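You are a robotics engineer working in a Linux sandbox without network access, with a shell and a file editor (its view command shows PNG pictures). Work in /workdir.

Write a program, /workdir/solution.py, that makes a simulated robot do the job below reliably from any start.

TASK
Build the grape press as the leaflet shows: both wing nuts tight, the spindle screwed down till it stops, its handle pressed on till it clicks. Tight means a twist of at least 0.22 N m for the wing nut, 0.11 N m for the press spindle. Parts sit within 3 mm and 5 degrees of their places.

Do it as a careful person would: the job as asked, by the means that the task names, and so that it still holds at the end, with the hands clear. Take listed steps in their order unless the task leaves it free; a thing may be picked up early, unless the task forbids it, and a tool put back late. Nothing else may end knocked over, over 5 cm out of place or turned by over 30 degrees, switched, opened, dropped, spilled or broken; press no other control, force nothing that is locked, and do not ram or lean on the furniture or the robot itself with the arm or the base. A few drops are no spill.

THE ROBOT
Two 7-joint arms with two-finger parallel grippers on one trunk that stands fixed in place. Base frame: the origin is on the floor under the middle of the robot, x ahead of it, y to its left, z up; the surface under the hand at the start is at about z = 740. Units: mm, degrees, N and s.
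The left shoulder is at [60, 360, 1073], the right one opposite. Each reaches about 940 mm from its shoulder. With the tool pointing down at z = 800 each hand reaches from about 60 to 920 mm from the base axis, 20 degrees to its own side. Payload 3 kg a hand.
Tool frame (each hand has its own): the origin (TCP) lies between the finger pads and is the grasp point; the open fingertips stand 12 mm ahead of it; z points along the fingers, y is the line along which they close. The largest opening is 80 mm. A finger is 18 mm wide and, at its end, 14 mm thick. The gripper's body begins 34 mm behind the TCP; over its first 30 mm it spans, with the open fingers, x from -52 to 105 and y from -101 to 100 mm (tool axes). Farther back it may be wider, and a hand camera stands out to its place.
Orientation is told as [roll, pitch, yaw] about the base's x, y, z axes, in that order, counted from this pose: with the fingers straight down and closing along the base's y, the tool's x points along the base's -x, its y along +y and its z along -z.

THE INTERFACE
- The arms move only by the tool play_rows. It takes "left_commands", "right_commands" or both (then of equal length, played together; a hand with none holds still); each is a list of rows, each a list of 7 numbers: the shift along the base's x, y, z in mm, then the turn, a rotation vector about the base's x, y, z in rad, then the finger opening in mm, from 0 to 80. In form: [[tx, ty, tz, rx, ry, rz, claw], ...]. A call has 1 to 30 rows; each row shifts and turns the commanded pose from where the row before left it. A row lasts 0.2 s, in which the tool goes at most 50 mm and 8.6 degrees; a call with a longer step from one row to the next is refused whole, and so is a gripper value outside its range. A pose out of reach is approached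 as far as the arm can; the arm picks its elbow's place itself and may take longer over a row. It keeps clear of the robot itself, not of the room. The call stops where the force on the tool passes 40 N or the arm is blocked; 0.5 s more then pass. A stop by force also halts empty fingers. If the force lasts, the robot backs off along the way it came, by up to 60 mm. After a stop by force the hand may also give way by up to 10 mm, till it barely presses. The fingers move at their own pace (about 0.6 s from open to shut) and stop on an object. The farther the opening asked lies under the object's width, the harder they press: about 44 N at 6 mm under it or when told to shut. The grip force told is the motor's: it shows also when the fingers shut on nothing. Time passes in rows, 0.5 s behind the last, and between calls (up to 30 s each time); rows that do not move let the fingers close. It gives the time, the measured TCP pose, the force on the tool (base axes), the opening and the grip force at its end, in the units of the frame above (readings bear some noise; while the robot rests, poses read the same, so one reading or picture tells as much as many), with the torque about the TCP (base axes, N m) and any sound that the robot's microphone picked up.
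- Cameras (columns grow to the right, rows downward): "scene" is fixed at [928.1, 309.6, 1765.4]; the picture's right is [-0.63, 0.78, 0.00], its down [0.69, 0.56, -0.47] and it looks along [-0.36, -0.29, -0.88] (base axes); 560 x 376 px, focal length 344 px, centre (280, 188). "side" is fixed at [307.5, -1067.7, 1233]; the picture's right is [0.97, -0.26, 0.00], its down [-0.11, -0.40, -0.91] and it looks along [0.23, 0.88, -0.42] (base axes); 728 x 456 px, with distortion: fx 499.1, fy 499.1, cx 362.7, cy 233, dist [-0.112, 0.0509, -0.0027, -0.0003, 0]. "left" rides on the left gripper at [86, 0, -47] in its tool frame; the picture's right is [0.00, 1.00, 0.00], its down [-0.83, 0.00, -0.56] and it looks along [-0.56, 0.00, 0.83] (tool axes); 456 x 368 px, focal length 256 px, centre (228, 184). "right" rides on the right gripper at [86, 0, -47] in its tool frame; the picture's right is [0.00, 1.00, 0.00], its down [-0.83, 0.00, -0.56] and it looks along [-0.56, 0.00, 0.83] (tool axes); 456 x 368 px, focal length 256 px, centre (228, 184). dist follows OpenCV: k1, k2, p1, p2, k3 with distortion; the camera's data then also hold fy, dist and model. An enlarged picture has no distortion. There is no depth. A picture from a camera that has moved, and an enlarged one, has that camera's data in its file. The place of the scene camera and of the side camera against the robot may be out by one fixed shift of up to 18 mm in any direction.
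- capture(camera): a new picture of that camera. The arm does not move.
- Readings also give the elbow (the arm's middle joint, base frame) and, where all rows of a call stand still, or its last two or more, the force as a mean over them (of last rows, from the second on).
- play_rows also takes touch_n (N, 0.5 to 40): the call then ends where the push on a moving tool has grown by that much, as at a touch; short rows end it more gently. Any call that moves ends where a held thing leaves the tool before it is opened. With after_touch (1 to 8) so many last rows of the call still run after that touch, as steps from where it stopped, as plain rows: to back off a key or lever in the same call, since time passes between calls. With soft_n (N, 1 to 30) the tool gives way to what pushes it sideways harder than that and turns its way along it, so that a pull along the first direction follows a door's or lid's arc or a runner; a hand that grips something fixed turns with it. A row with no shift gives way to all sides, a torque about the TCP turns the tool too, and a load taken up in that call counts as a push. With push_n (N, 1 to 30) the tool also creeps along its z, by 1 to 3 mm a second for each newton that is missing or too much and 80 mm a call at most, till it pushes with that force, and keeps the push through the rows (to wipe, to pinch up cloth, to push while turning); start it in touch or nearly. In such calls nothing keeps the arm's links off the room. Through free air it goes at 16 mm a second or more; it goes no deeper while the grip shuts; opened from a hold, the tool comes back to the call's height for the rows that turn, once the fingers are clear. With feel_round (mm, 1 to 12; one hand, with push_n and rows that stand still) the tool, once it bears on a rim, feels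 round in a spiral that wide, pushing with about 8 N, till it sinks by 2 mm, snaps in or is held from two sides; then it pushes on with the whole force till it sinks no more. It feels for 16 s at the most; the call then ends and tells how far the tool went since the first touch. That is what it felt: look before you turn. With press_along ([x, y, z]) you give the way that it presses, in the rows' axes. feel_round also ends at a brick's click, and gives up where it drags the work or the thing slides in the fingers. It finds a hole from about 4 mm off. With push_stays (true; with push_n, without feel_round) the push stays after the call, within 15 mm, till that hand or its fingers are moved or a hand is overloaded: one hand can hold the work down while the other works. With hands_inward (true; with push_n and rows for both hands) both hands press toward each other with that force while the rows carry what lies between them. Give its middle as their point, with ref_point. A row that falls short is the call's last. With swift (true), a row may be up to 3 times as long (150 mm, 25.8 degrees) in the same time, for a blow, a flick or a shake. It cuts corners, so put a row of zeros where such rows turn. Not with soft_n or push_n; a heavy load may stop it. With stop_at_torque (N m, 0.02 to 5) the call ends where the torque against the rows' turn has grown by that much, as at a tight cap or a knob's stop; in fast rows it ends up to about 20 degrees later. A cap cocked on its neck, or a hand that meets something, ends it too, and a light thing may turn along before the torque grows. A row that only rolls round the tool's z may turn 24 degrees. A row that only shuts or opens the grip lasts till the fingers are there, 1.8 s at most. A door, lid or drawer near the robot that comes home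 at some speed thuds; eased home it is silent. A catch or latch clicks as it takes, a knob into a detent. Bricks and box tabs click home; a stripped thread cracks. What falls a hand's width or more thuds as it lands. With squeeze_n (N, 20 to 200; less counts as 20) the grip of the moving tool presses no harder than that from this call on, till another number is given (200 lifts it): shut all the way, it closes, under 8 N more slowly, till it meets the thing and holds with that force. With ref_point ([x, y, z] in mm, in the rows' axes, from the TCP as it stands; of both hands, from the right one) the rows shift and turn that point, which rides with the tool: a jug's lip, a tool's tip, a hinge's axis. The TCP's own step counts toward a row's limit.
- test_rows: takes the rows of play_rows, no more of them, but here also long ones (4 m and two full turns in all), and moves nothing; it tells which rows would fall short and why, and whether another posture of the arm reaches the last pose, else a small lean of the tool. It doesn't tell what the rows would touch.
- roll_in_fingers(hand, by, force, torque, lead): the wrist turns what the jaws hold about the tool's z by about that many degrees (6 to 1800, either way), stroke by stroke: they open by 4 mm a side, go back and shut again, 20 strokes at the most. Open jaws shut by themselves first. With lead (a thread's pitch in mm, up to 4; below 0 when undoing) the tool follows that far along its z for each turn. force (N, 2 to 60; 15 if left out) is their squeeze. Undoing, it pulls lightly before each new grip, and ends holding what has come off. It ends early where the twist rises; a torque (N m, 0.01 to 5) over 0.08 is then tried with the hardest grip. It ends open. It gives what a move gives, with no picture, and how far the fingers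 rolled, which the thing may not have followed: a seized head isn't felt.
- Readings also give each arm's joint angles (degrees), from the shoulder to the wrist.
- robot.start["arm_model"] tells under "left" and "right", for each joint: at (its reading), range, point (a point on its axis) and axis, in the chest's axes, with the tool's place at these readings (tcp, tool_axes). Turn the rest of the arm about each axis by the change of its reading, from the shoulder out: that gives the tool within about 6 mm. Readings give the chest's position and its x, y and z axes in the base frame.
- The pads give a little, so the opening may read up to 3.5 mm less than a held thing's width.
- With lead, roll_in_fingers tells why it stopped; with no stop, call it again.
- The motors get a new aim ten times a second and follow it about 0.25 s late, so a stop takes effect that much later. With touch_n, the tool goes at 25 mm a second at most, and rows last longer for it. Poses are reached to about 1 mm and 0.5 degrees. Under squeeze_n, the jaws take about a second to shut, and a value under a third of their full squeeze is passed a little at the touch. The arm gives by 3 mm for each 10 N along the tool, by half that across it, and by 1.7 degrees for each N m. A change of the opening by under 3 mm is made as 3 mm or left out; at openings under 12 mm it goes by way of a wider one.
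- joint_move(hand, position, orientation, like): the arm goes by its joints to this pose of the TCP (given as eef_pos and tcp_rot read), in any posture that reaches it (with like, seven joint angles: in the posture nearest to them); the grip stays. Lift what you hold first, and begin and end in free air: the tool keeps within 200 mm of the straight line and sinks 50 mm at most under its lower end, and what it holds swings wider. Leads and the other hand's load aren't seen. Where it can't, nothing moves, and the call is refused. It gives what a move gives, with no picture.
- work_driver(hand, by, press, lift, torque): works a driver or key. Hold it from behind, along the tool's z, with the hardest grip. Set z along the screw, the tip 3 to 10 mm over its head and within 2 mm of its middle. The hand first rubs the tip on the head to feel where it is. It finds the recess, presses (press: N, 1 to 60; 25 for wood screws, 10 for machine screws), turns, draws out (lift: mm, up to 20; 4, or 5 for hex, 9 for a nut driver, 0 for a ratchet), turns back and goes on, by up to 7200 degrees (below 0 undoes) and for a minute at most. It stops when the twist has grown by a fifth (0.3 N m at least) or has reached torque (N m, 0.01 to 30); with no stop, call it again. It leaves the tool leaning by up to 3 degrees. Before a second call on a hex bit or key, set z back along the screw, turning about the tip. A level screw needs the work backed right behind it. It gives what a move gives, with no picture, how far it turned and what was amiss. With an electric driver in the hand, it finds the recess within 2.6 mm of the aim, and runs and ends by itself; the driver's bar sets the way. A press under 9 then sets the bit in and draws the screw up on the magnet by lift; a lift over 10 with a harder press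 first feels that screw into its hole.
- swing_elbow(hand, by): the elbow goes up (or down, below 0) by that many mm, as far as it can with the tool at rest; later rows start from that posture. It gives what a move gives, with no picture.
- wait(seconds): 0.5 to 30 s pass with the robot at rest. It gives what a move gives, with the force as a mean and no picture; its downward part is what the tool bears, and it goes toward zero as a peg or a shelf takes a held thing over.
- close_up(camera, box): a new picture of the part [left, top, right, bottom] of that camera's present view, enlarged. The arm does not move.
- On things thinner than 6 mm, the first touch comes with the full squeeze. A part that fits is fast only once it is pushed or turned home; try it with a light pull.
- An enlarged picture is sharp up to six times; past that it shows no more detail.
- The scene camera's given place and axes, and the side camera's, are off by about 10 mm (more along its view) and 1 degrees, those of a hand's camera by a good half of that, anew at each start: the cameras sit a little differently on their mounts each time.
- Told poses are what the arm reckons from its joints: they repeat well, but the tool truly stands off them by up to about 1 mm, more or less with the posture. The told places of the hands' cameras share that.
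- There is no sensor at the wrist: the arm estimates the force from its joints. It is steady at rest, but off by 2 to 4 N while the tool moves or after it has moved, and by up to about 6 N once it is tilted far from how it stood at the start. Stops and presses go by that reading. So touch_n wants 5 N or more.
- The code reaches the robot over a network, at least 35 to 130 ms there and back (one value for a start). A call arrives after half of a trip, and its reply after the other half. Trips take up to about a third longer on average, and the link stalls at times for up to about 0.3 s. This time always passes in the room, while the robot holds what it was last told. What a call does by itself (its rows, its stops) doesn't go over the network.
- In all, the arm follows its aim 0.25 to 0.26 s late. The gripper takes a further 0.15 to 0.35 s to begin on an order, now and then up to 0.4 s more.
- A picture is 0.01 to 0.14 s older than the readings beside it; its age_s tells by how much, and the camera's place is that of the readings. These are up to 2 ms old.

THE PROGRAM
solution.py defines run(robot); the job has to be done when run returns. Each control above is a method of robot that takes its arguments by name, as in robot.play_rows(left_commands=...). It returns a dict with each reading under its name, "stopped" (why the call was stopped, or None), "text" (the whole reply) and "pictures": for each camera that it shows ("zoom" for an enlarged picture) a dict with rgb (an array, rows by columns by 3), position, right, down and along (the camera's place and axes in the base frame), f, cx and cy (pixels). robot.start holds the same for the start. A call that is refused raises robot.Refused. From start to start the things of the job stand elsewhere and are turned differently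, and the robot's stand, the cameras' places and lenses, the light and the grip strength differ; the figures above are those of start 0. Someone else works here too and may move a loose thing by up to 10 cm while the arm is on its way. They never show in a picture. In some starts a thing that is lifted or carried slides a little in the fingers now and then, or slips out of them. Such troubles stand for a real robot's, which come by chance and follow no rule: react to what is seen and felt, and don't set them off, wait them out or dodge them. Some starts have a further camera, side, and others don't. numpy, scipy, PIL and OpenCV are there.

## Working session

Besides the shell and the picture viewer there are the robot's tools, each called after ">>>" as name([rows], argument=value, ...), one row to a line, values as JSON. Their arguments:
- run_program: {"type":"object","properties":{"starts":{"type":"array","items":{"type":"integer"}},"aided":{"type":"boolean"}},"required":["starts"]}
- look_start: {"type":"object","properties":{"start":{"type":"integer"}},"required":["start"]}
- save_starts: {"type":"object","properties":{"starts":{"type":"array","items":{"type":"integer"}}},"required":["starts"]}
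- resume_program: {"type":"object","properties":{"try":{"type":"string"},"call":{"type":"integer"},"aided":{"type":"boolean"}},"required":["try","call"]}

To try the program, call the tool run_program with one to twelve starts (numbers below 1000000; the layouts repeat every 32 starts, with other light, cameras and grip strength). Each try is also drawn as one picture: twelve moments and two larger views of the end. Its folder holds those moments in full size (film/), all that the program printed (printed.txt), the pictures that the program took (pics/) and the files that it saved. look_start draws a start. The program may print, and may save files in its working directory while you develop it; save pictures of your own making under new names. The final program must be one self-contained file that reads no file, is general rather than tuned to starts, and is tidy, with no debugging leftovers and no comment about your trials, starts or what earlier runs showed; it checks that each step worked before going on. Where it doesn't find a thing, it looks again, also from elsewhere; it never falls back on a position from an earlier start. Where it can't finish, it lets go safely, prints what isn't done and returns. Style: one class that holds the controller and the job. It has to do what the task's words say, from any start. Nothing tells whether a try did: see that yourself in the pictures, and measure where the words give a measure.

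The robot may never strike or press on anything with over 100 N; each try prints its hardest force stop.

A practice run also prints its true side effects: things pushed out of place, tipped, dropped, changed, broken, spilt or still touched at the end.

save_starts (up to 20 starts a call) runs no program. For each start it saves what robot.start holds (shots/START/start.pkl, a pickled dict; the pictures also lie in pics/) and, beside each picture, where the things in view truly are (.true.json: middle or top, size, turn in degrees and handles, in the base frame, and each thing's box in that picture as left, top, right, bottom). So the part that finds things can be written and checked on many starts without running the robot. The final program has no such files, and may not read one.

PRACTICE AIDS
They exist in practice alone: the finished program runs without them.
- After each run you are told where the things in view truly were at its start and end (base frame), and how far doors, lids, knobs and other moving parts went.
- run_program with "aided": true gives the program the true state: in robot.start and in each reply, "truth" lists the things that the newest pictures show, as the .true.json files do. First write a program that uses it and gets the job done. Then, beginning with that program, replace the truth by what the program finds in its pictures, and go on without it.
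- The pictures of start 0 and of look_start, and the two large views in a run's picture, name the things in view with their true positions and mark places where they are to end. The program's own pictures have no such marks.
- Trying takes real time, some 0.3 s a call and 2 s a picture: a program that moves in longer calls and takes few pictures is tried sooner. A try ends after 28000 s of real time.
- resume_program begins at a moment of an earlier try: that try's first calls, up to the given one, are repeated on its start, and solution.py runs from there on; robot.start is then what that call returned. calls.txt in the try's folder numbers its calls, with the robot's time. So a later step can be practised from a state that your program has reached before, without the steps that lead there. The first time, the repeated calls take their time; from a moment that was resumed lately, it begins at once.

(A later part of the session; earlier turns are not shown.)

```bash
cd /workdir; cat src/e_arm.py src/f_plan.py
```

```text
# The hand and the arm.

DOWN = np.diag([-1.0, 1.0, -1.0, 1.0])
HANDS = ("left", "right")
SIDE = {"left": 1, "right": -1}
CAMERA, SIGHT = np.array([86.0, 0, -47]), np.array([-0.56, 0, 0.83])
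# The arm gives by this many degrees for each N m.
GIVE = 1.7


def tool_frame(position, yaw=0.0, pitch=0.0):
    """The tool with its fingers down, pitched and then turned about the upright."""
    return shift(position) @ turn("z", yaw) @ turn("y", pitch) @ DOWN


def tool_for_camera(position, yaw, pitch):
    """The tool's frame that puts its camera at a place."""
    return tool_frame(position, yaw, pitch) @ shift(-CAMERA)


def tool_for_sight(target, distance, yaw, pitch):
    """The tool's frame whose camera looks at a point from a distance."""
    return tool_frame(target, yaw, pitch) @ shift(-CAMERA - distance * SIGHT)


def hand_boxes(opening):
    """The hand as boxes in the tool's frame: lowest and highest corner of each."""
    half = opening / 2
    finger = [((-9, half, -7), (9, half + 14.5, 11.8)), ((-10, half + 2, -16), (10, half + 20, -7)),
              ((-11, half + 2, -35), (11, half + 26.5, -16))]
    other = [((low[0], -high[1], low[2]), (high[0], -low[1], high[2])) for low, high in finger]
    body = [((-20, -101, -64), (20, 101, -34)), ((-32, -104, -130), (32, 104, -64)), ((-52, -16, -84), (-20, 16, -44)),
            ((73, -14, -85), (110, 14, -48)), ((30, -7, -100), (73, 7, -68)), ((-52, -92, -160), (62, 92, -108)),
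            ((-65, -65, -270), (65, 65, -160))]
    return np.array(finger + other + body, float)


def finger_shapes():
    """What one finger hides from the hand's camera, for each side, with the jaws shut."""
    pad = [(x, y, z) for x in (-9.5, 9.5) for y in (0.3, 15) for z in (-7, 11.5)]
    root = [(x, y, z) for x in (-11, 11) for y, z in ((3, -7), (15, -7), (10, -35), (27, -35), (27, -24))]
    return {side: shape(*[solid(np.multiply(part, (1, side, 1)), ANY, drawn=False) for part in (pad, root)], spacing=20)
            for side in (-1, 1)}


FINGERS = finger_shapes()


def box_distance(points, boxes):
    """Distance of the nearest point to each box; below zero inside it."""
    beyond = np.abs(points[:, None] - boxes.mean(axis=1)) - (boxes[:, 1] - boxes[:, 0]) / 2
    return (np.linalg.norm(np.maximum(beyond, 0), axis=2) + np.minimum(beyond.max(axis=2), 0)).min(axis=0, initial=999)


def box_corners(boxes):
    choice = np.array([(i, j, k) for i in (0, 1) for j in (0, 1) for k in (0, 1)])
    return boxes[:, choice, np.arange(3)]


def arm_of(model, chest):
    tool = shift(np.add(model["tcp"], chest))
    tool[:3, :3] = Rotation.from_matrix(np.transpose(model["tool_axes"])).as_matrix()
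    points = np.add(model["point"], chest)
    return Item(at=np.radians(model["at"]), limits=np.radians(model["range"]), points=points, axes=unit(model["axis"]),
                tool=tool, shoulder=points[0])


def arm_pose(arm, joints):
    """At these joint angles (rad): the tool's frame, its Jacobian (in 300 mm and rad), and the joints' points and axes."""
    turns = Rotation.from_rotvec(arm.axes * (joints - arm.at)[:, None]).as_matrix()
    rotation, offset, axes, points = np.eye(3), np.zeros(3), [], []
    for point, axis, step in zip(arm.points, arm.axes, turns):
        axes.append(rotation @ axis)
        points.append(rotation @ point + offset)
        rotation = rotation @ step
        offset = points[-1] - rotation @ point
    frame = shift(rotation @ arm.tool[:3, 3] + offset)
    frame[:3, :3] = rotation @ arm.tool[:3, :3]
    return frame, np.r_[np.cross(axes, frame[:3, 3] - points).T / 300, np.transpose(axes)], points, axes


def lean_and_yaw(frame):
    """The tool's orientation as a yaw followed by a lean about a level axis (rotation vector)."""
    axis = np.cross((0, 0, -1), frame[:3, 2])
    lean = unit(axis) * np.arctan2(np.linalg.norm(axis), -frame[2, 2])
    return lean, heading(-(spin(-lean) @ frame)[:3, 0])


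def bearing(arm, frame):
    """Direction from the shoulder to the wrist."""
    return heading(carry(frame, (0, 0, -207)) - arm.shoulder)


def posture_for(arm, side, frame, margin=6.0):
    """Joint angles (rad) of an easy posture that reaches the frame, or None."""
    if np.linalg.norm(carry(frame, (0, 0, -207)) - arm.shoulder) > 810:
        return None
    toward = bearing(arm, frame)
    roll = wrap(side * (lean_and_yaw(frame)[1] - toward) + 45) - 45
    joints = np.radians([-side * toward, 20, 0, 110, 0, 50, roll])
    low, high = arm.limits[:, 0] + np.radians(margin), arm.limits[:, 1] - np.radians(margin)
    low[3] = np.radians(31)
    for _ in range(40):
        joints = np.clip(joints, low, high)
        now, jacobian = arm_pose(arm, joints)[:2]
        miss = np.r_[(frame[:3, 3] - now[:3, 3]) / 300, rotvec_of(frame @ inverse(now))]
        if np.abs(miss).max() < 0.002:
            return joints
        step = jacobian.T @ np.linalg.solve(jacobian @ jacobian.T + 0.001 * np.eye(6), miss)
        joints = joints + step / max(1, np.abs(step).max() / 0.4)
    return None


def path(start, end, stride, yaw_near=0.0, arm=None):
    """Frames from start to end, at most a stride and 8 degrees apart: in a straight line, or on an arc
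    round an arm's shoulder.  Of the ways to turn, the change of yaw nearest to yaw_near is taken."""
    centre, sweep = (arm.shoulder, wrap(bearing(arm, end) - bearing(arm, start))) if arm else (np.zeros(3), 0.0)
    end = nudged(end, np.radians([0, 0, 0, 0, 0, -sweep]), centre)
    (lean_a, yaw_a), (lean_b, yaw_b) = lean_and_yaw(start), lean_and_yaw(end)
    yaw = yaw_near + wrap(yaw_b - yaw_a - yaw_near)

    def frame_at(t):
        frame = tool_frame((0, 0, 0), yaw_a + t * yaw)
        frame = shift(start[:3, 3] + t * (end[:3, 3] - start[:3, 3])) @ spin(lean_a + t * (lean_b - lean_a)) @ frame
        return nudged(frame, np.radians([0, 0, 0, 0, 0, t * sweep]), centre)

    samples = [frame_at(t) for t in np.linspace(0, 1, 9)]
    pace = max(max(gap_between(a, b) / stride, angle_between(a, b) / 8) for a, b in zip(samples, samples[1:]))
    count = max(1, int(np.ceil(8 * pace)))
    return [frame_at(k / count) for k in range(1, count + 1)]


def rows_of(start, frames, opening):
    return [[*map(float, b[:3, 3] - a[:3, 3]), *map(float, rotvec_of(b @ inverse(a))), float(opening)]
            for a, b in zip([start] + frames, frames)]


# Grips, and the room that the hand has for them.

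ROUND = tuple(range(0, 360, 15))
# For each kind, best first: the spot between the pads, the yaws of the jaws, the width, and the
# steepest pitch at which the grip serves to mount the part.
GRIPS = {
    "stave": [((0, 0, 68), (0, 180), 14, 23), ((0, 0, 64), (90, 270), 30, -1), ((0, 0, 91), (0, 180), 6, 16),
              *[((0, 0, z), yaws, width, -1) for z in (45, 22, 6) for yaws, width in (((0, 180), 14), ((90, 270), 30))],
              ((0, 0, 86), (90, 270), 30, -1)],
    "ram": [((0, 0, 64), ROUND, 22, 16), ((0, 0, 46), ROUND, 22, -1)],
    "hoop": [((0, 73, 10), (90, 270), 8, 16), ((0, -73, 10), (90, 270), 8, 16),
             *[(carry(turn("z", yaw), (0, 58, 10)), (yaw, yaw + 180), 5, -1) for yaw in (45, 90, 135, 225, 270, 315)]],
    "sleeve": [((0, 0, 32), ROUND, 23, 53), ((0, 0, 20), ROUND, 23, -1)],
    "beam": [((0, 0, 12), (0, 180), 34, 16), ((25, 0, 12), (0, 180), 34, 8), ((-25, 0, 12), (0, 180), 34, 8),
             *[((x, 0, 12), (0, 180), 34, -1) for x in (50, -50, 80, -80)]],
    "nut": [((0, 0, 15), (90, 270), 38, 8), ((0, 0, 9), (0, 180, -25, 25, 155, 205), 18, 8),
            *[((x, 0, 14), (0, 180), 4, -1) for x in (19, -19)], ((0, 0, 12), ROUND, 38, -1)],
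    "spindle": [((0, 0, 67), ROUND, 27, 53), ((0, 0, 42), ROUND, 13, -1), ((0, 0, 20), ROUND, 13, -1)],
    "handle": [((0, 0, 12), (0, 180), 24, 0), ((0, 0, 12), (-25, 25, 155, 205), 24, -1),
               *[((x, 0, 12), (0, 180), width, -1) for x, width in ((27, 8), (-27, 8), (49, 14), (-49, 14))]],
}
# The yaws by which a kind looks the same.
ALIKE = {"ram": ROUND, "sleeve": ROUND, "spindle": ROUND}
MARGINS, CELL, CORNER, CELLS = (3, 6, 12, 21), 1.5, np.array([-200.0, -1100.0]), np.array([1000, 1470])


def box_skin(boxes, spacing):
    points = []
    for low, high in boxes:
        counts = np.ceil((high - low) / spacing).astype(int)
        steps = np.indices(counts + 1).reshape(3, -1).T
        points.append(low + steps[((steps == 0) | (steps == counts)).any(axis=1)] * (high - low) / counts)
    return np.vstack(points)


@cache
def hand_skin(opening):
    """Points on the fingers and on the rest of the hand."""
    boxes = hand_boxes(opening)
    return box_skin(boxes[:6], 4), box_skin(boxes[6:], 8)


def wrist_skin(arm, joints):
    """Points on the underside of the wrist and of the forearm, which bulges to the robot's middle."""
    points, axes = arm_pose(arm, joints)[2:]
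    back, inward = -axes[4] * np.sign(axes[4] @ (points[5] - points[3])), axes[5] * -np.sign(arm.axes[5, 1] * arm.shoulder[1])
    balls = np.array([(0, -15, 52), (0, 30, 52), (0, 70, 54), (60, 90, 42), (120, 92, 36), (180, 65, 42), (225, 25, 55), (270, 0, 60)])
    middles = points[5] + balls[:, :1] * back + balls[:, 1:2] * inward
    return (middles[:, None] + balls[:, 2, None, None] * lathe((1, 0), (0.87, -0.5), (0.5, -0.87), (0, -1), sides=12)).reshape(-1, 3)


def cells_of(points):
    return tuple(np.clip(np.round((points[:, :2] - CORNER) / CELL).astype(int), 0, CELLS - 1).T)


def relief_of(things):
    """For each margin, a map of the heights that keep that far from the things."""
    top = np.zeros(CELLS, np.uint16)
    for thing in things:
        points = carry(thing.frame, SHAPES[thing.kind].skin)
        np.maximum.at(top, cells_of(points), np.uint16(10 * points[:, 2]))
    maps = []
    for inner, margin in zip((0, *MARGINS), MARGINS):
        top = cv2.dilate(top, cv2.getStructuringElement(cv2.MORPH_ELLIPSE, (2 * round((margin - inner) / CELL) + 1,) * 2))
        maps.append(np.maximum(top / np.float32(10) + np.float32(margin / 2), np.float32(BENCH_Z + 1.2)))
    return maps


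def headroom(heights, points):
    return (points[:, 2] - heights[cells_of(points)]).min()


def hand_headroom(relief, tool, opening, grade=0):
    """How far the hand stays over a relief, with the margins of a grade from 0 to 2."""
    fingers, body = hand_skin(opening)
    return min(headroom(relief[grade], carry(tool, fingers)), headroom(relief[grade + 1], carry(tool, body) - (0, 0, 2)))


def lean_of(tool):
    return 180 - tilt_of(tool)


@cache
def all_grips(kind):
    return [Item(frame=tool_frame(spot, yaw, pitch), width=width, pitch=abs(pitch), mounts=abs(pitch) <= steepest, cost=4 * min(rank, 1 + rank / 3))
            for rank, (spot, yaws, width, steepest) in enumerate(GRIPS[kind]) for yaw in yaws for pitch in np.arange(-180, 180, 7.5)]


def hand_passes(frame, kind, grip, opening):
    """Whether the open hand can come straight down to a grip on a thing, and leave it so."""
    points = carry(frame, SHAPES[kind].skin[::2])
    boxes, back = hand_boxes(opening), inverse(frame @ grip)
    return all(box_distance(carry(back, points - (0, 0, rise)), boxes).min() > 0.5 for rise in (8, 20, 35, 55))


def grip_with_room(thing, grip, relief):
    """The grip with an opening that there is room for, raised as far as that takes; or None."""
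    for spare in (16, 9):
        tool = thing.frame @ grip.frame @ shift(0, 0, -2)
        rise = max(0.0, 0.01 - hand_headroom(relief, tool, grip.width + spare))
        raised = inverse(thing.frame) @ shift(0, 0, rise) @ tool
        spot = carry(inverse(raised), grip.frame[:3, 3])
        if abs(spot[0]) < 7.5 and abs(spot[1]) < 2 and spot[2] < 9.6:
            gaps = box_distance(carry(inverse(raised), SHAPES[thing.kind].skin), hand_boxes(grip.width + 3))
            if gaps[:6].min() > 0 and gaps[6:].min() > 3 and hand_passes(thing.frame, thing.kind, raised, grip.width + spare):
                cost = grip.cost + 0.15 * rise + 0.3 * (16 - spare)
                return Item(**{**vars(grip), "frame": raised, "opening": grip.width + spare, "cost": cost})
    return None


def free_spots(relief, bench, radius):
    """Places on the bench with room for a thing, and how much more room each has."""
    room = cv2.distanceTransform(np.uint8(relief[0] < BENCH_Z + 2), cv2.DIST_L2, 3) * CELL
    spots = np.mgrid[bench[0, 0]:bench[1, 0]:25, bench[0, 1]:bench[1, 1]:25].reshape(2, -1).T
    spare = np.minimum(room[cells_of(spots)], inside_by(bench, spots) - 20) - radius
    return spots[spare > 15], spare[spare > 15]


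def tidied(kind, frame):
    """The same pose told in a standard way: parts with like ends have the upper end as their top,
    and round parts have their x axis level."""
    if kind in ("hoop", "sleeve") and frame[2, 2] < -0.1:
        frame = frame @ nudged(np.eye(4), np.radians([0, 0, 0, 0, 180, 0]), SHAPES[kind].middle)
    if kind in ALIKE:
        level = np.cross(frame[:3, 2], (0, 0, 1) if tilt_of(frame) > 20 else (0, -1, 0))
        frame = frame @ turn("z", heading(level @ frame[:3, :3]))
    return frame


def skin_of(thing):
    return carry(thing.frame, SHAPES[thing.kind].skin)


def neighbours(thing, others, reach):
    """Those of the others that come within a reach of a thing, nearest first."""
    tree = cKDTree(skin_of(thing))
    gaps = [tree.query(skin_of(other), distance_upper_bound=reach)[0].min() for other in others]
    return [others[k] for k in np.argsort(gaps) if gaps[k] < reach and others[k] is not thing]


def catches_on(points, other, margin):
    """Whether points that are lifted straight up come within a margin of a thing that they are now clear of."""
    points = points[~near_to(other, points, margin + 1)]
    return any(near_to(other, points + (0, 0, rise), margin).any() for rise in range(5, 75, 5))


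def slides_free(points, slide, others):
    """Whether points slide without going into any of the things."""
    for other in others:
        clear = points[~near_to(other, points, -0.5)]
        if any(near_to(other, clear + share * slide, -1.0).any() for share in (0.15, 0.4, 0.7, 1.0)):
            return False
    return True


def ways_out(thing, fixed, loose):
    """Level slides, shortest first, after which a thing can be lifted clear of all that hangs over it."""
    points, near = skin_of(thing)[::2], neighbours(thing, fixed, 60)
    if not any(catches_on(points, other, 2.5) for other in near):
        return [np.zeros(3)]
    others = near + neighbours(thing, loose, 60)
    slides = (length * turn("z", yaw)[:3, 0] for length in (8, 16, 28, 44, 64) for yaw in range(0, 360, 30))
    return list(islice((slide for slide in slides if not any(catches_on(points + slide, other, 4) for other in near)
                        and slides_free(points, slide, others)), 4))


def touches_on(thing):
    """Frames in which the shut fingertips bear on the top of a thing, near its middle first."""
    points, middle = skin_of(thing), carry(thing.frame, probes_of(thing.kind).inner.mean(axis=0))
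    tops = points[points[:, 2] > points[:, 2].max() - 15]
    spots = tops[np.unique(np.round((tops - middle)[:, :2] / 9), axis=0, return_index=True)[1]]
    for spot, yaw in product(sorted(spots, key=lambda spot: np.linalg.norm((spot - middle)[:2])), range(0, 360, 30)):
        aside = np.abs(carry(inverse(tool_frame(spot, yaw)), tops)[:, :2]) - (9, 14.5)
        under, well_under = (tops[aside.max(axis=1) < -inset, 2].max(initial=0) for inset in (-2, 4))
        if well_under > under - 1:
            yield tool_frame((*spot[:2], under + 11.8), yaw)


# The steps of the leaflet.  For each kind: its places on the base, the thing that it is laid to, how high
# over its place it first meets the press, and how high the straight way down ends.
BEAM_Z = ROD_STEP + 36
RAM_TOP = PLATEAU_Z + 83
STEPS = {
    "stave": Item(places=[turn("z", 22.5 + 45 * k) @ shift(SOCKET_RADIUS, 0, SOCKET_FLOOR) @ turn("z", 90) for k in range(8)],
                  guide="base", entry=PLATEAU_Z - SOCKET_FLOOR, stop=0),
    "ram": Item(places=[shift(0, 0, PLATEAU_Z)], guide="base", entry=SOCKET_FLOOR + 95 - PLATEAU_Z, stop=0),
    "hoop": Item(places=[shift(0, 0, SOCKET_FLOOR + 79) @ turn("z", 90)], guide="base", entry=16, stop=0),
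    "sleeve": Item(places=[shift(0, y, ROD_STEP) for y in (-ROD_Y, ROD_Y)], guide="base", entry=ROD_TOP - ROD_STEP, stop=6.5),
    "beam": Item(places=[shift(0, 0, BEAM_Z) @ turn("z", 90)], guide="base", entry=ROD_TOP - BEAM_Z, stop=0),
    "nut": Item(places=[shift(0, y, BEAM_Z + 18) for y in (-ROD_Y, ROD_Y)], guide="base", entry=ROD_TOP - BEAM_Z - 18, stop=8),
    "spindle": Item(places=[shift(0, 0, RAM_TOP)], guide="beam", entry=BEAM_Z + 24 - RAM_TOP, stop=16.3),
    "handle": Item(places=[shift(0, 0, RAM_TOP + 74) @ turn("z", 90)], guide="beam", entry=12, stop=1.5),
}
# A thread is started by this turn in the grip that brought the part.
FIRST_STROKE = 50
# For the parts that are screwed: the height, width and opening of the grip, the thread's pitch, the turn
# of a stroke, and the twist (N m) to end with.
THREADS = {"nut": Item(spot=16, width=18, opening=47, pitch=1.3, stroke=180, torque=0.55),
           "spindle": Item(spot=67, width=27, opening=38, pitch=4.0, stroke=270, torque=0.25)}


def sits(kind, frame, place, rise=0.0):
    """Whether a part sits on its place, or over it by up to a rise."""
    local = inverse(place) @ tidied(kind, frame)
    yaw = wrap(heading(local[:, 0]), 180) * (kind in ("stave", "hoop", "beam"))
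    return np.hypot(*local[:2, 3]) < 2.8 and -2.8 < local[2, 3] < rise + 2.8 and max(tilt_of(local), abs(yaw)) < 5
```

```bash
cd /workdir; cat src/g_robot.py
```

```text
# Camera stops of the survey as (x, y, yaw) from the press base, for the left hand and mirrored for the right.
SURVEY = [(-250, 490, -40), (-250, 260, 0), (-60, 350, 0), (-10, 540, -90), (170, 440, -140), (130, 230, -175),
          (120, 260, -70), (30, 130, 55), (-220, 60, 50), (-150, 230, -80)]
# Views of the base that calibrate a camera: the hand's yaw from the arm's direction, its pitch and the distance.
CALIBRATION = [(-180, 5, 330), (-115, 25, 290), (-45, 0, 340), (25, 15, 300), (90, 10, 330)]


class PressBuilder:
    """Builds the grape press with the robot's two hands, one at work at a time."""

    def __init__(self, robot):
        self.robot = robot
        self.reading = dict(robot.start)
        self.arms = {hand: arm_of(robot.start["arm_model"][hand], robot.start["chest position"]) for hand in HANDS}
        self.opening = {hand: 80.0 for hand in HANDS}
        self.mount = {hand: np.eye(4) for hand in HANDS}
        self.tint = {hand: bench_tint([robot.start["pictures"][hand]]) for hand in HANDS}
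        self.hand, self.held = "right", None
        self.aim = self.pose()
        self.fixed, self.loose, self.bench = [], [], None
        self.mapped, self.inspected, self.heard = None, None, ""
        self.doubts, self.doubted, self.shunned, self.searches = [], [], [], 0
        self.bound_for, self.balks = self.aim, []

    # What is known of the scene.

    def things(self, but=None):
        return [thing for thing in self.fixed + self.loose if thing is not but]

    def first(self, kind):
        return next((thing for thing in self.fixed if thing.kind == kind), None)

    def relief(self, but=None):
        key = b"".join(thing.frame.tobytes() for thing in self.things(but))
        if self.mapped is None or self.mapped[0] != key:
            self.mapped = key, relief_of(self.things(but))
        return self.mapped[1]

    # Moving the hand that is at work.

    def call(self, control, **arguments):
        reply = getattr(self.robot, control)(**arguments)
        self.reading.update(reply)
        self.heard += str(reply.get("heard") or "")
        self.trace(control, arguments, reply)  #D
        return reply

    def read(self, name):
        return np.array(self.reading[f"{self.hand}_{name}"])

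    def pose(self):
        rotation = Rotation.from_euler("xyz", self.read("tcp_rot"), degrees=True)
        return shift(self.read("eef_pos")) @ spin(rotation.as_rotvec()) @ DOWN

    def play(self, frames, rest=0, **options):
        """Moves the tool's aim through the frames and lets it rest for some rows.  Tells why it was stopped, or None."""
        opening = self.opening[self.hand]
        rows = rows_of(self.aim, frames, opening) + [[0.0] * 6 + [opening]] * rest
        for first in range(0, len(rows), 30):
            reply = self.call("play_rows", **{self.hand + "_commands": rows[first:first + 30]}, **options)
            if reply["stopped"] or "out of reach" in reply["text"]:
                self.aim = self.pose()
                if not reply["stopped"]:
                    raise RuntimeError("the arm fell short")
                return reply["stopped"]
        self.aim = self.pose() if "push_n" in options else [self.aim, *frames][-1]
        return None

    def jaws(self, opening):
        self.opening[self.hand] = float(opening)
        self.play([], rest=1)

    def feel_toward(self, goal, force=8):
        """Moves slowly in a straight line.  Tells whether it touched something."""
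        return bool(self.play(path(self.aim, goal, 10), touch_n=force))

    def glide(self, frames, rest=0):
        """Moves through free air, and raises where the tool does not arrive."""
        goal = [self.aim, *frames][-1]
        for _ in range(3):
            stopped = self.play(frames, rest)
            miss = max(gap_between(self.pose(), goal), 1.5 * angle_between(self.pose(), goal))
            if stopped or not 2 < miss < 15:
                break
            self.aim = self.pose()
            frames = path(self.aim, goal, 10)
        if stopped or miss > 5:
            raise RuntimeError(stopped or "the arm is held up")

    def posture(self, hand, frame, margin=6.0):
        return posture_for(self.arms[hand], SIDE[hand], frame, margin)

    def within_reach(self, frame):
        """The frame, moved toward or away from the shoulder as far as the arm needs."""
        outward = turn("z", bearing(self.arms[self.hand], frame))[:3, 0]
        moved = (shift(outward * step) @ frame for step in sorted(range(-400, 201, 20), key=abs))
        return next((near for near in moved if self.posture(self.hand, near, 12) is not None), None)

    def safe_level(self):
        """The level that is over all loose things, wherever they may be."""
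        if self.first("leaflet") is None:
            return BENCH_Z + 290
        tops = [carry(thing.frame, SHAPES[thing.kind].corners)[:, 2].max() for thing in self.loose if thing is not self.held]
        tops += [BENCH_Z + SHAPES[kind].corners[:, 2].max() for kind in ("stand", *self.missing())]
        return min(max(tops), BENCH_Z + 95) + 20

    def over(self, frame):
        """The frame, raised till the arm and what it holds are well over everything."""
        points = [*hand_skin(round(max(self.opening[self.hand], 50)))]
        if self.held:
            points.append(carry(inverse(self.held.grip.frame), SHAPES[self.held.kind].skin))
        points = carry(frame, np.vstack(points))
        joints = self.posture(self.hand, frame)
        if joints is not None:
            points = np.vstack([points, wrist_skin(self.arms[self.hand], joints)])
        return shift(0, 0, max(0, self.safe_level() - points[:, 2].min(), -headroom(self.relief(self.held)[-1], points))) @ frame

    def travel(self, goal, rest=0):
        """Takes the tool round the shoulder and over all that is in the way, to a frame that is over everything."""
        start, posture, self.bound_for = self.aim, self.posture(self.hand, goal), goal
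        roll = 0.0 if posture is None else np.degrees(posture[6]) - self.read("joint angles")[6]
        frames = [start, *path(start, goal, 38, SIDE[self.hand] * roll, self.arms[self.hand])]
        rises, rows = np.array([self.over(frame)[2, 3] - frame[2, 3] for frame in frames]), np.arange(len(frames))
        needs = np.where(rises > 2, rises + [frame[2, 3] for frame in frames], 0)
        heights = (needs - 25 * np.maximum(np.abs(rows - rows[:, None]) - 1, 0)).max(axis=1)
        frames = [shift(0, 0, max(0, height - frame[2, 3])) @ frame for frame, height in zip(frames, heights)]
        self.glide(path(start, frames[0], 20) + frames[1:] + path(frames[-1], goal, 20), rest)
        if self.wound_up() > 20:
            with suppress(self.robot.Refused):
                self.call("swing_elbow", hand=self.hand, by=400)

    def wound_up(self):
        """How far the shoulder's joints are from those of the easy posture."""
        easy = self.posture(self.hand, self.aim)
        return 0.0 if easy is None else np.abs(np.degrees(easy) - self.read("joint angles"))[:3].max()

    def park(self):
        """Takes the hand out of the way, and there unwinds the arm."""
        goal = tool_frame((250, 680 * SIDE[self.hand], 1130))
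        self.travel(goal)
        if self.wound_up() > 20:
            with suppress(self.robot.Refused):
                self.call("joint_move", hand=self.hand, position=goal[:3, 3].tolist(), orientation=[0, 0, 0],
                          like=np.degrees(self.posture(self.hand, goal)).tolist())

    def work_with(self, hand):
        if hand != self.hand or self.wound_up() > 70:
            self.park()
        if hand != self.hand:
            self.hand = hand
            self.aim = self.pose()

    # Looking.

    def view_of(self, picture):
        view = make_view(picture, self.tint[self.hand], self.mount[self.hand])
        view.screens = [(FINGERS[side], self.pose() @ shift(0, side * self.read("finger_gap") / 2, 0)) for side in (-1, 1)]
        return view

    def snap(self):
        return self.view_of(self.call("capture", camera=self.hand)["pictures"][self.hand])

    def enlarge(self, box):
        return self.view_of(self.call("close_up", camera=self.hand, box=[float(edge) for edge in box])["pictures"]["zoom"])

    def fine_view(self):
        view = self.snap()
        width, height = view.size // 2
        return mosaic(view, [self.enlarge((left, top, left + width, top + height)) for left in (0, width) for top in (0, height)])

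    def zoom_on(self, view, points, border=6):
        """An enlarged picture of the part of a view that holds the points."""
        pixels = np.clip(project(view, points)[0], 0, view.size)
        low, high = pixels.min(0) - border, pixels.max(0) + border
        size = view.size * np.clip(((high - low) / view.size).max(), 1 / 5, 1)
        if size[0] > 0.85 * view.size[0]:
            return view
        corner = np.clip((low + high - size) / 2, 0, view.size - size)
        zoom = self.enlarge((*corner, *(corner + size)))
        (left, top), (right, bottom) = np.round([corner, corner + size]).astype(int)
        zoom.bench[0] = view.bench[0] + np.log((zoom.rgb.mean() + 6) / (view.rgb[top:bottom, left:right].mean() + 6))
        return zoom

    def stops_round(self, points, distance, count, but=None):
        """Frames of the tool whose camera sees the points, from directions as unlike as can be."""
        middle, options = points.mean(axis=0), []
        for yaw in range(0, 360, 30):
            for pitch in (15, -10, 35):
                tool = self.over(tool_for_sight(middle, distance, yaw, pitch))
                joints, eye = self.posture(self.hand, tool, 12), carry(tool, CAMERA)
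                if joints is not None and unit(middle - eye) @ tool[:3, :3] @ SIGHT > 0.92:
                    seen = unhidden(Item(frame=shift(eye)), points, placed(self.things(but))).mean()
                    options.append(Item(tool=tool, sight=unit(middle - eye), roll=joints[6], merit=seen + 0.3 * (pitch == 15)))
        chosen = []
        for _ in range(min(count, len(options))):
            chosen.append(max(options, key=lambda stop: stop.merit + 2 * min(
                [np.linalg.norm(stop.sight - other.sight) for other in chosen] + [0.6])))
        return [stop.tool for stop in sorted(chosen, key=lambda stop: stop.roll, reverse=self.read("joint angles")[6] > -45)]

    def nearest_hand(self, point):
        return min(HANDS, key=lambda hand: np.linalg.norm(self.arms[hand].shoulder - point) - 80 * (hand == self.hand))

    def locate_base(self):
        """Where the red pan of the press stands out as a disc."""
        grid = np.dstack(np.meshgrid(np.arange(150, 950, 4.0), np.arange(-600, 600, 4.0), BENCH_Z + 57))
        radius = np.hypot(*np.mgrid[-28:29, -28:29])
        disc, ring = radius < 19, (radius > 22) & (radius < 28)
        for hand, y in (("left", 30), ("right", -30), ("right", -330), ("left", 330)):
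            self.work_with(hand)
            self.travel(tool_for_camera((530, y, 1290), 0, 32), rest=2)
            view = self.snap()
            self.tint[hand] = view.bench[1:] = bench_tint([vars(view)])
            pixels = project(view, grid)[0]
            red = cv2.remap(paint_likeness(RED, tones(smoothed(view.rgb, 1)) - view.bench), np.float32(pixels), None, cv2.INTER_LINEAR)
            scores = cv2.filter2D(red * in_picture(view, pixels), -1, disc / disc.sum() - ring / ring.sum())
            if scores.max() > 0.4:
                return grid.reshape(-1, 3)[scores.argmax()]
        raise RuntimeError("the press base is not in sight")

    def survey_views(self, middle, variant=0):
        """Fine views of the bench on the working hand's side of the press; each variant has stops of its own."""
        side, views = SIDE[self.hand], []
        stops = SURVEY + np.random.default_rng(variant).uniform(-1, 1, (len(SURVEY), 3)) * (70, 70, 25) * bool(variant)
        for x, y, yaw in stops[::1 if abs(self.pose()[1, 3] - middle[1]) > 350 else -1]:
            stop = self.within_reach(tool_for_camera((middle[0] + x, middle[1] + side * y, 1135), side * yaw, 14))
            if stop is not None:
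                self.travel(self.over(stop), rest=2)
                views.append(self.fine_view())
        return views

    def calibration_views(self, middle):
        side, views = SIDE[self.hand], []
        for yaw, pitch, distance in CALIBRATION[::-side]:
            stop = tool_for_sight(middle, distance, heading(middle - self.arms[self.hand].shoulder) + side * yaw, pitch)
            stop = self.within_reach(self.over(stop))
            if stop is not None:
                self.travel(stop, rest=3)
                views.append(self.snap())
                views.append(self.zoom_on(views[-1], middle + lathe((85, 0))))
        return views

    def survey(self):
        """Finds the base, calibrates both cameras on it, and finds the bench and all that is on it."""
        middle, views, bases = self.locate_base(), [], []
        for hand in sorted(HANDS, key=lambda hand: hand != self.hand):
            self.work_with(hand)
            if views:
                wide, near = self.survey_views(middle), self.calibration_views(middle)
            else:
                near, wide = self.calibration_views(middle), self.survey_views(middle)
            self.tint[hand] = bench_tint(map(vars, wide))
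            for view in near + wide:
                view.bench[1:] = self.tint[hand]
            bases.append(calibrate(list({id(view): view for view in near + wide}.values()), shift(*middle[:2], BENCH_Z)))
            self.note(f"calibrated {hand} {show(bases[-1].frame)} {bases[-1].score:.2f}")  #D
            if bases[-1].score < 0.42:
                raise RuntimeError("the press base does not look as it should")
            self.mount[hand] = inverse(wide[0].told) @ wide[0].frame
            views += wide + near[::2]
        base = shift(*np.mean([found.frame[:2, 3] for found in bases], axis=0), BENCH_Z)
        base = base @ turn("z", np.mean([heading(found.frame[:, 0]) for found in bases]))
        self.bench = bench_top(views, base)
        self.fixed = [Item(kind="base", frame=base, resting=True), *find_leaflet(views, base)]
        self.take_stock(views, *self.bench)

    def take_stock(self, views, low, high, top=112):
        """Checks the loose things between two corners against the views, and looks there for what is missing."""
        for thing in list(self.loose):
            if inside_by((low, high), middle_of(thing)) > 20:
                near = best_views(views, carry(thing.frame, probes_of(thing.kind).inner[:12]), 6)
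                seen = prove(near, thing, 4, placed(self.things(thing)), 250)
                if seen.score < 0.7 * PROOF[thing.kind]:
                    self.note(f"gone {thing.kind} {show(thing.frame)} {seen.score:.2f}")  #D
                    self.forget(thing)
        low, high = np.maximum(low, self.bench[0]), np.minimum(high, self.bench[1])
        for thing in find_things(views, self.missing(), self.things(), self.bench, np.r_[low, BENCH_Z], np.r_[high, BENCH_Z + top]):
            thing.frame, thing.shut_in, thing.moves, thing.looks = tidied(thing.kind, thing.frame), None, 0, 0
            (self.fixed if thing.kind in FIXTURES else self.loose).append(thing)
            self.note(f"found {thing.kind} {show(thing.frame)} {thing.score:.2f} {'' if thing.resting else 'free'}")  #D

    def forget(self, thing):
        self.loose = [other for other in self.loose if other is not thing]

    def lose(self, thing, point):
        """Forgets where a thing is, and notes where to look for it."""
        self.forget(thing)
        self.doubts.append(point)

    def look_round(self, point):
        """Takes stock of the things round a point."""
        self.work_with(self.nearest_hand(point))
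        self.opening[self.hand], views = 80.0, []
        for stop in self.stops_round(np.r_[point[:2], BENCH_Z + 30] + lathe((90, 0), sides=8), 360, 5):
            self.travel(stop, rest=2)
            views.append(self.fine_view())
        self.keep("round", views, point)  #D
        by_press = np.linalg.norm((point - self.first("base").frame[:3, 3])[:2]) < 220
        self.take_stock(views, point[:2] - 160, point[:2] + 160, 250 if by_press else 112)

    def look_everywhere(self, variant):
        views = []
        for hand in sorted(HANDS, key=lambda hand: hand != self.hand):
            self.work_with(hand)
            self.opening[hand] = 80.0
            views += self.survey_views(self.first("base").frame[:3, 3], variant)
        self.keep("everywhere", views)  #D
        self.take_stock(views, *self.bench)

    def close_view(self, thing):
        return self.zoom_on(self.snap(), carry(thing.frame, SHAPES[thing.kind].corners), 16)

    def bar_for(self, kind):
        """The least score of a close look.  It sinks where parts of a kind fail it, for the light may be poor."""
        return PROOF[kind] * (1.2 - 0.12 * min(self.doubted.count(kind), 3))

    def inspect(self, thing):
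        """Corrects a loose thing's frame by looks from three sides.  Raises where it isn't there."""
        self.work_with(self.nearest_hand(middle_of(thing)))
        views = []
        for stop in self.stops_round(carry(thing.frame, probes_of(thing.kind).inner[:30]), 210, 3, thing):
            self.travel(stop, rest=3)
            views.append(self.close_view(thing))
        others = placed(self.things(thing))
        seen = max((prove(views, guess, reach, others) for guess in [thing, *lookalikes(thing)] for reach in (3, 9)), key=merit)
        self.keep("inspect", views, thing, seen)  #D
        self.note(f"inspect {thing.kind} {seen.score:.2f} {show(thing.frame)} -> {show(seen.frame)} {len(views)} {'' if seen.resting else 'free'}")  #D
        if seen.score < self.bar_for(thing.kind):
            self.doubted.append(thing.kind)
            self.lose(thing, middle_of(thing))
            raise RuntimeError(f"the {thing.kind} is not where it was")
        thing.frame, thing.resting, self.inspected = tidied(thing.kind, seen.frame), seen.resting, thing

    def confirm(self, thing):
        """Checks a loose thing's frame by one close look, or by more where that leaves a doubt.  Tells whether it held good."""
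        view, others = self.close_view(thing), placed(self.things(thing))
        near, far = (prove([view], thing, reach, others) for reach in (2.5, 9))
        moved = far.score > near.score + 0.1
        self.keep("confirm", [view], thing, far if moved else near)  #D
        self.note(f"confirm {thing.kind} {near.score:.2f} {delta(thing.frame, near.frame)} far {far.score:.2f} {delta(thing.frame, far.frame)}")  #D
        thing.looks += 1
        if thing is self.inspected and thing.looks > 2:
            return True
        if moved or near.score < self.bar_for(thing.kind) * (0.5 if thing is self.inspected else 1):
            self.inspect(thing)
            return False
        if thing.resting and thing is not self.inspected:
            thing.frame = tidied(thing.kind, near.frame)
        return True
```

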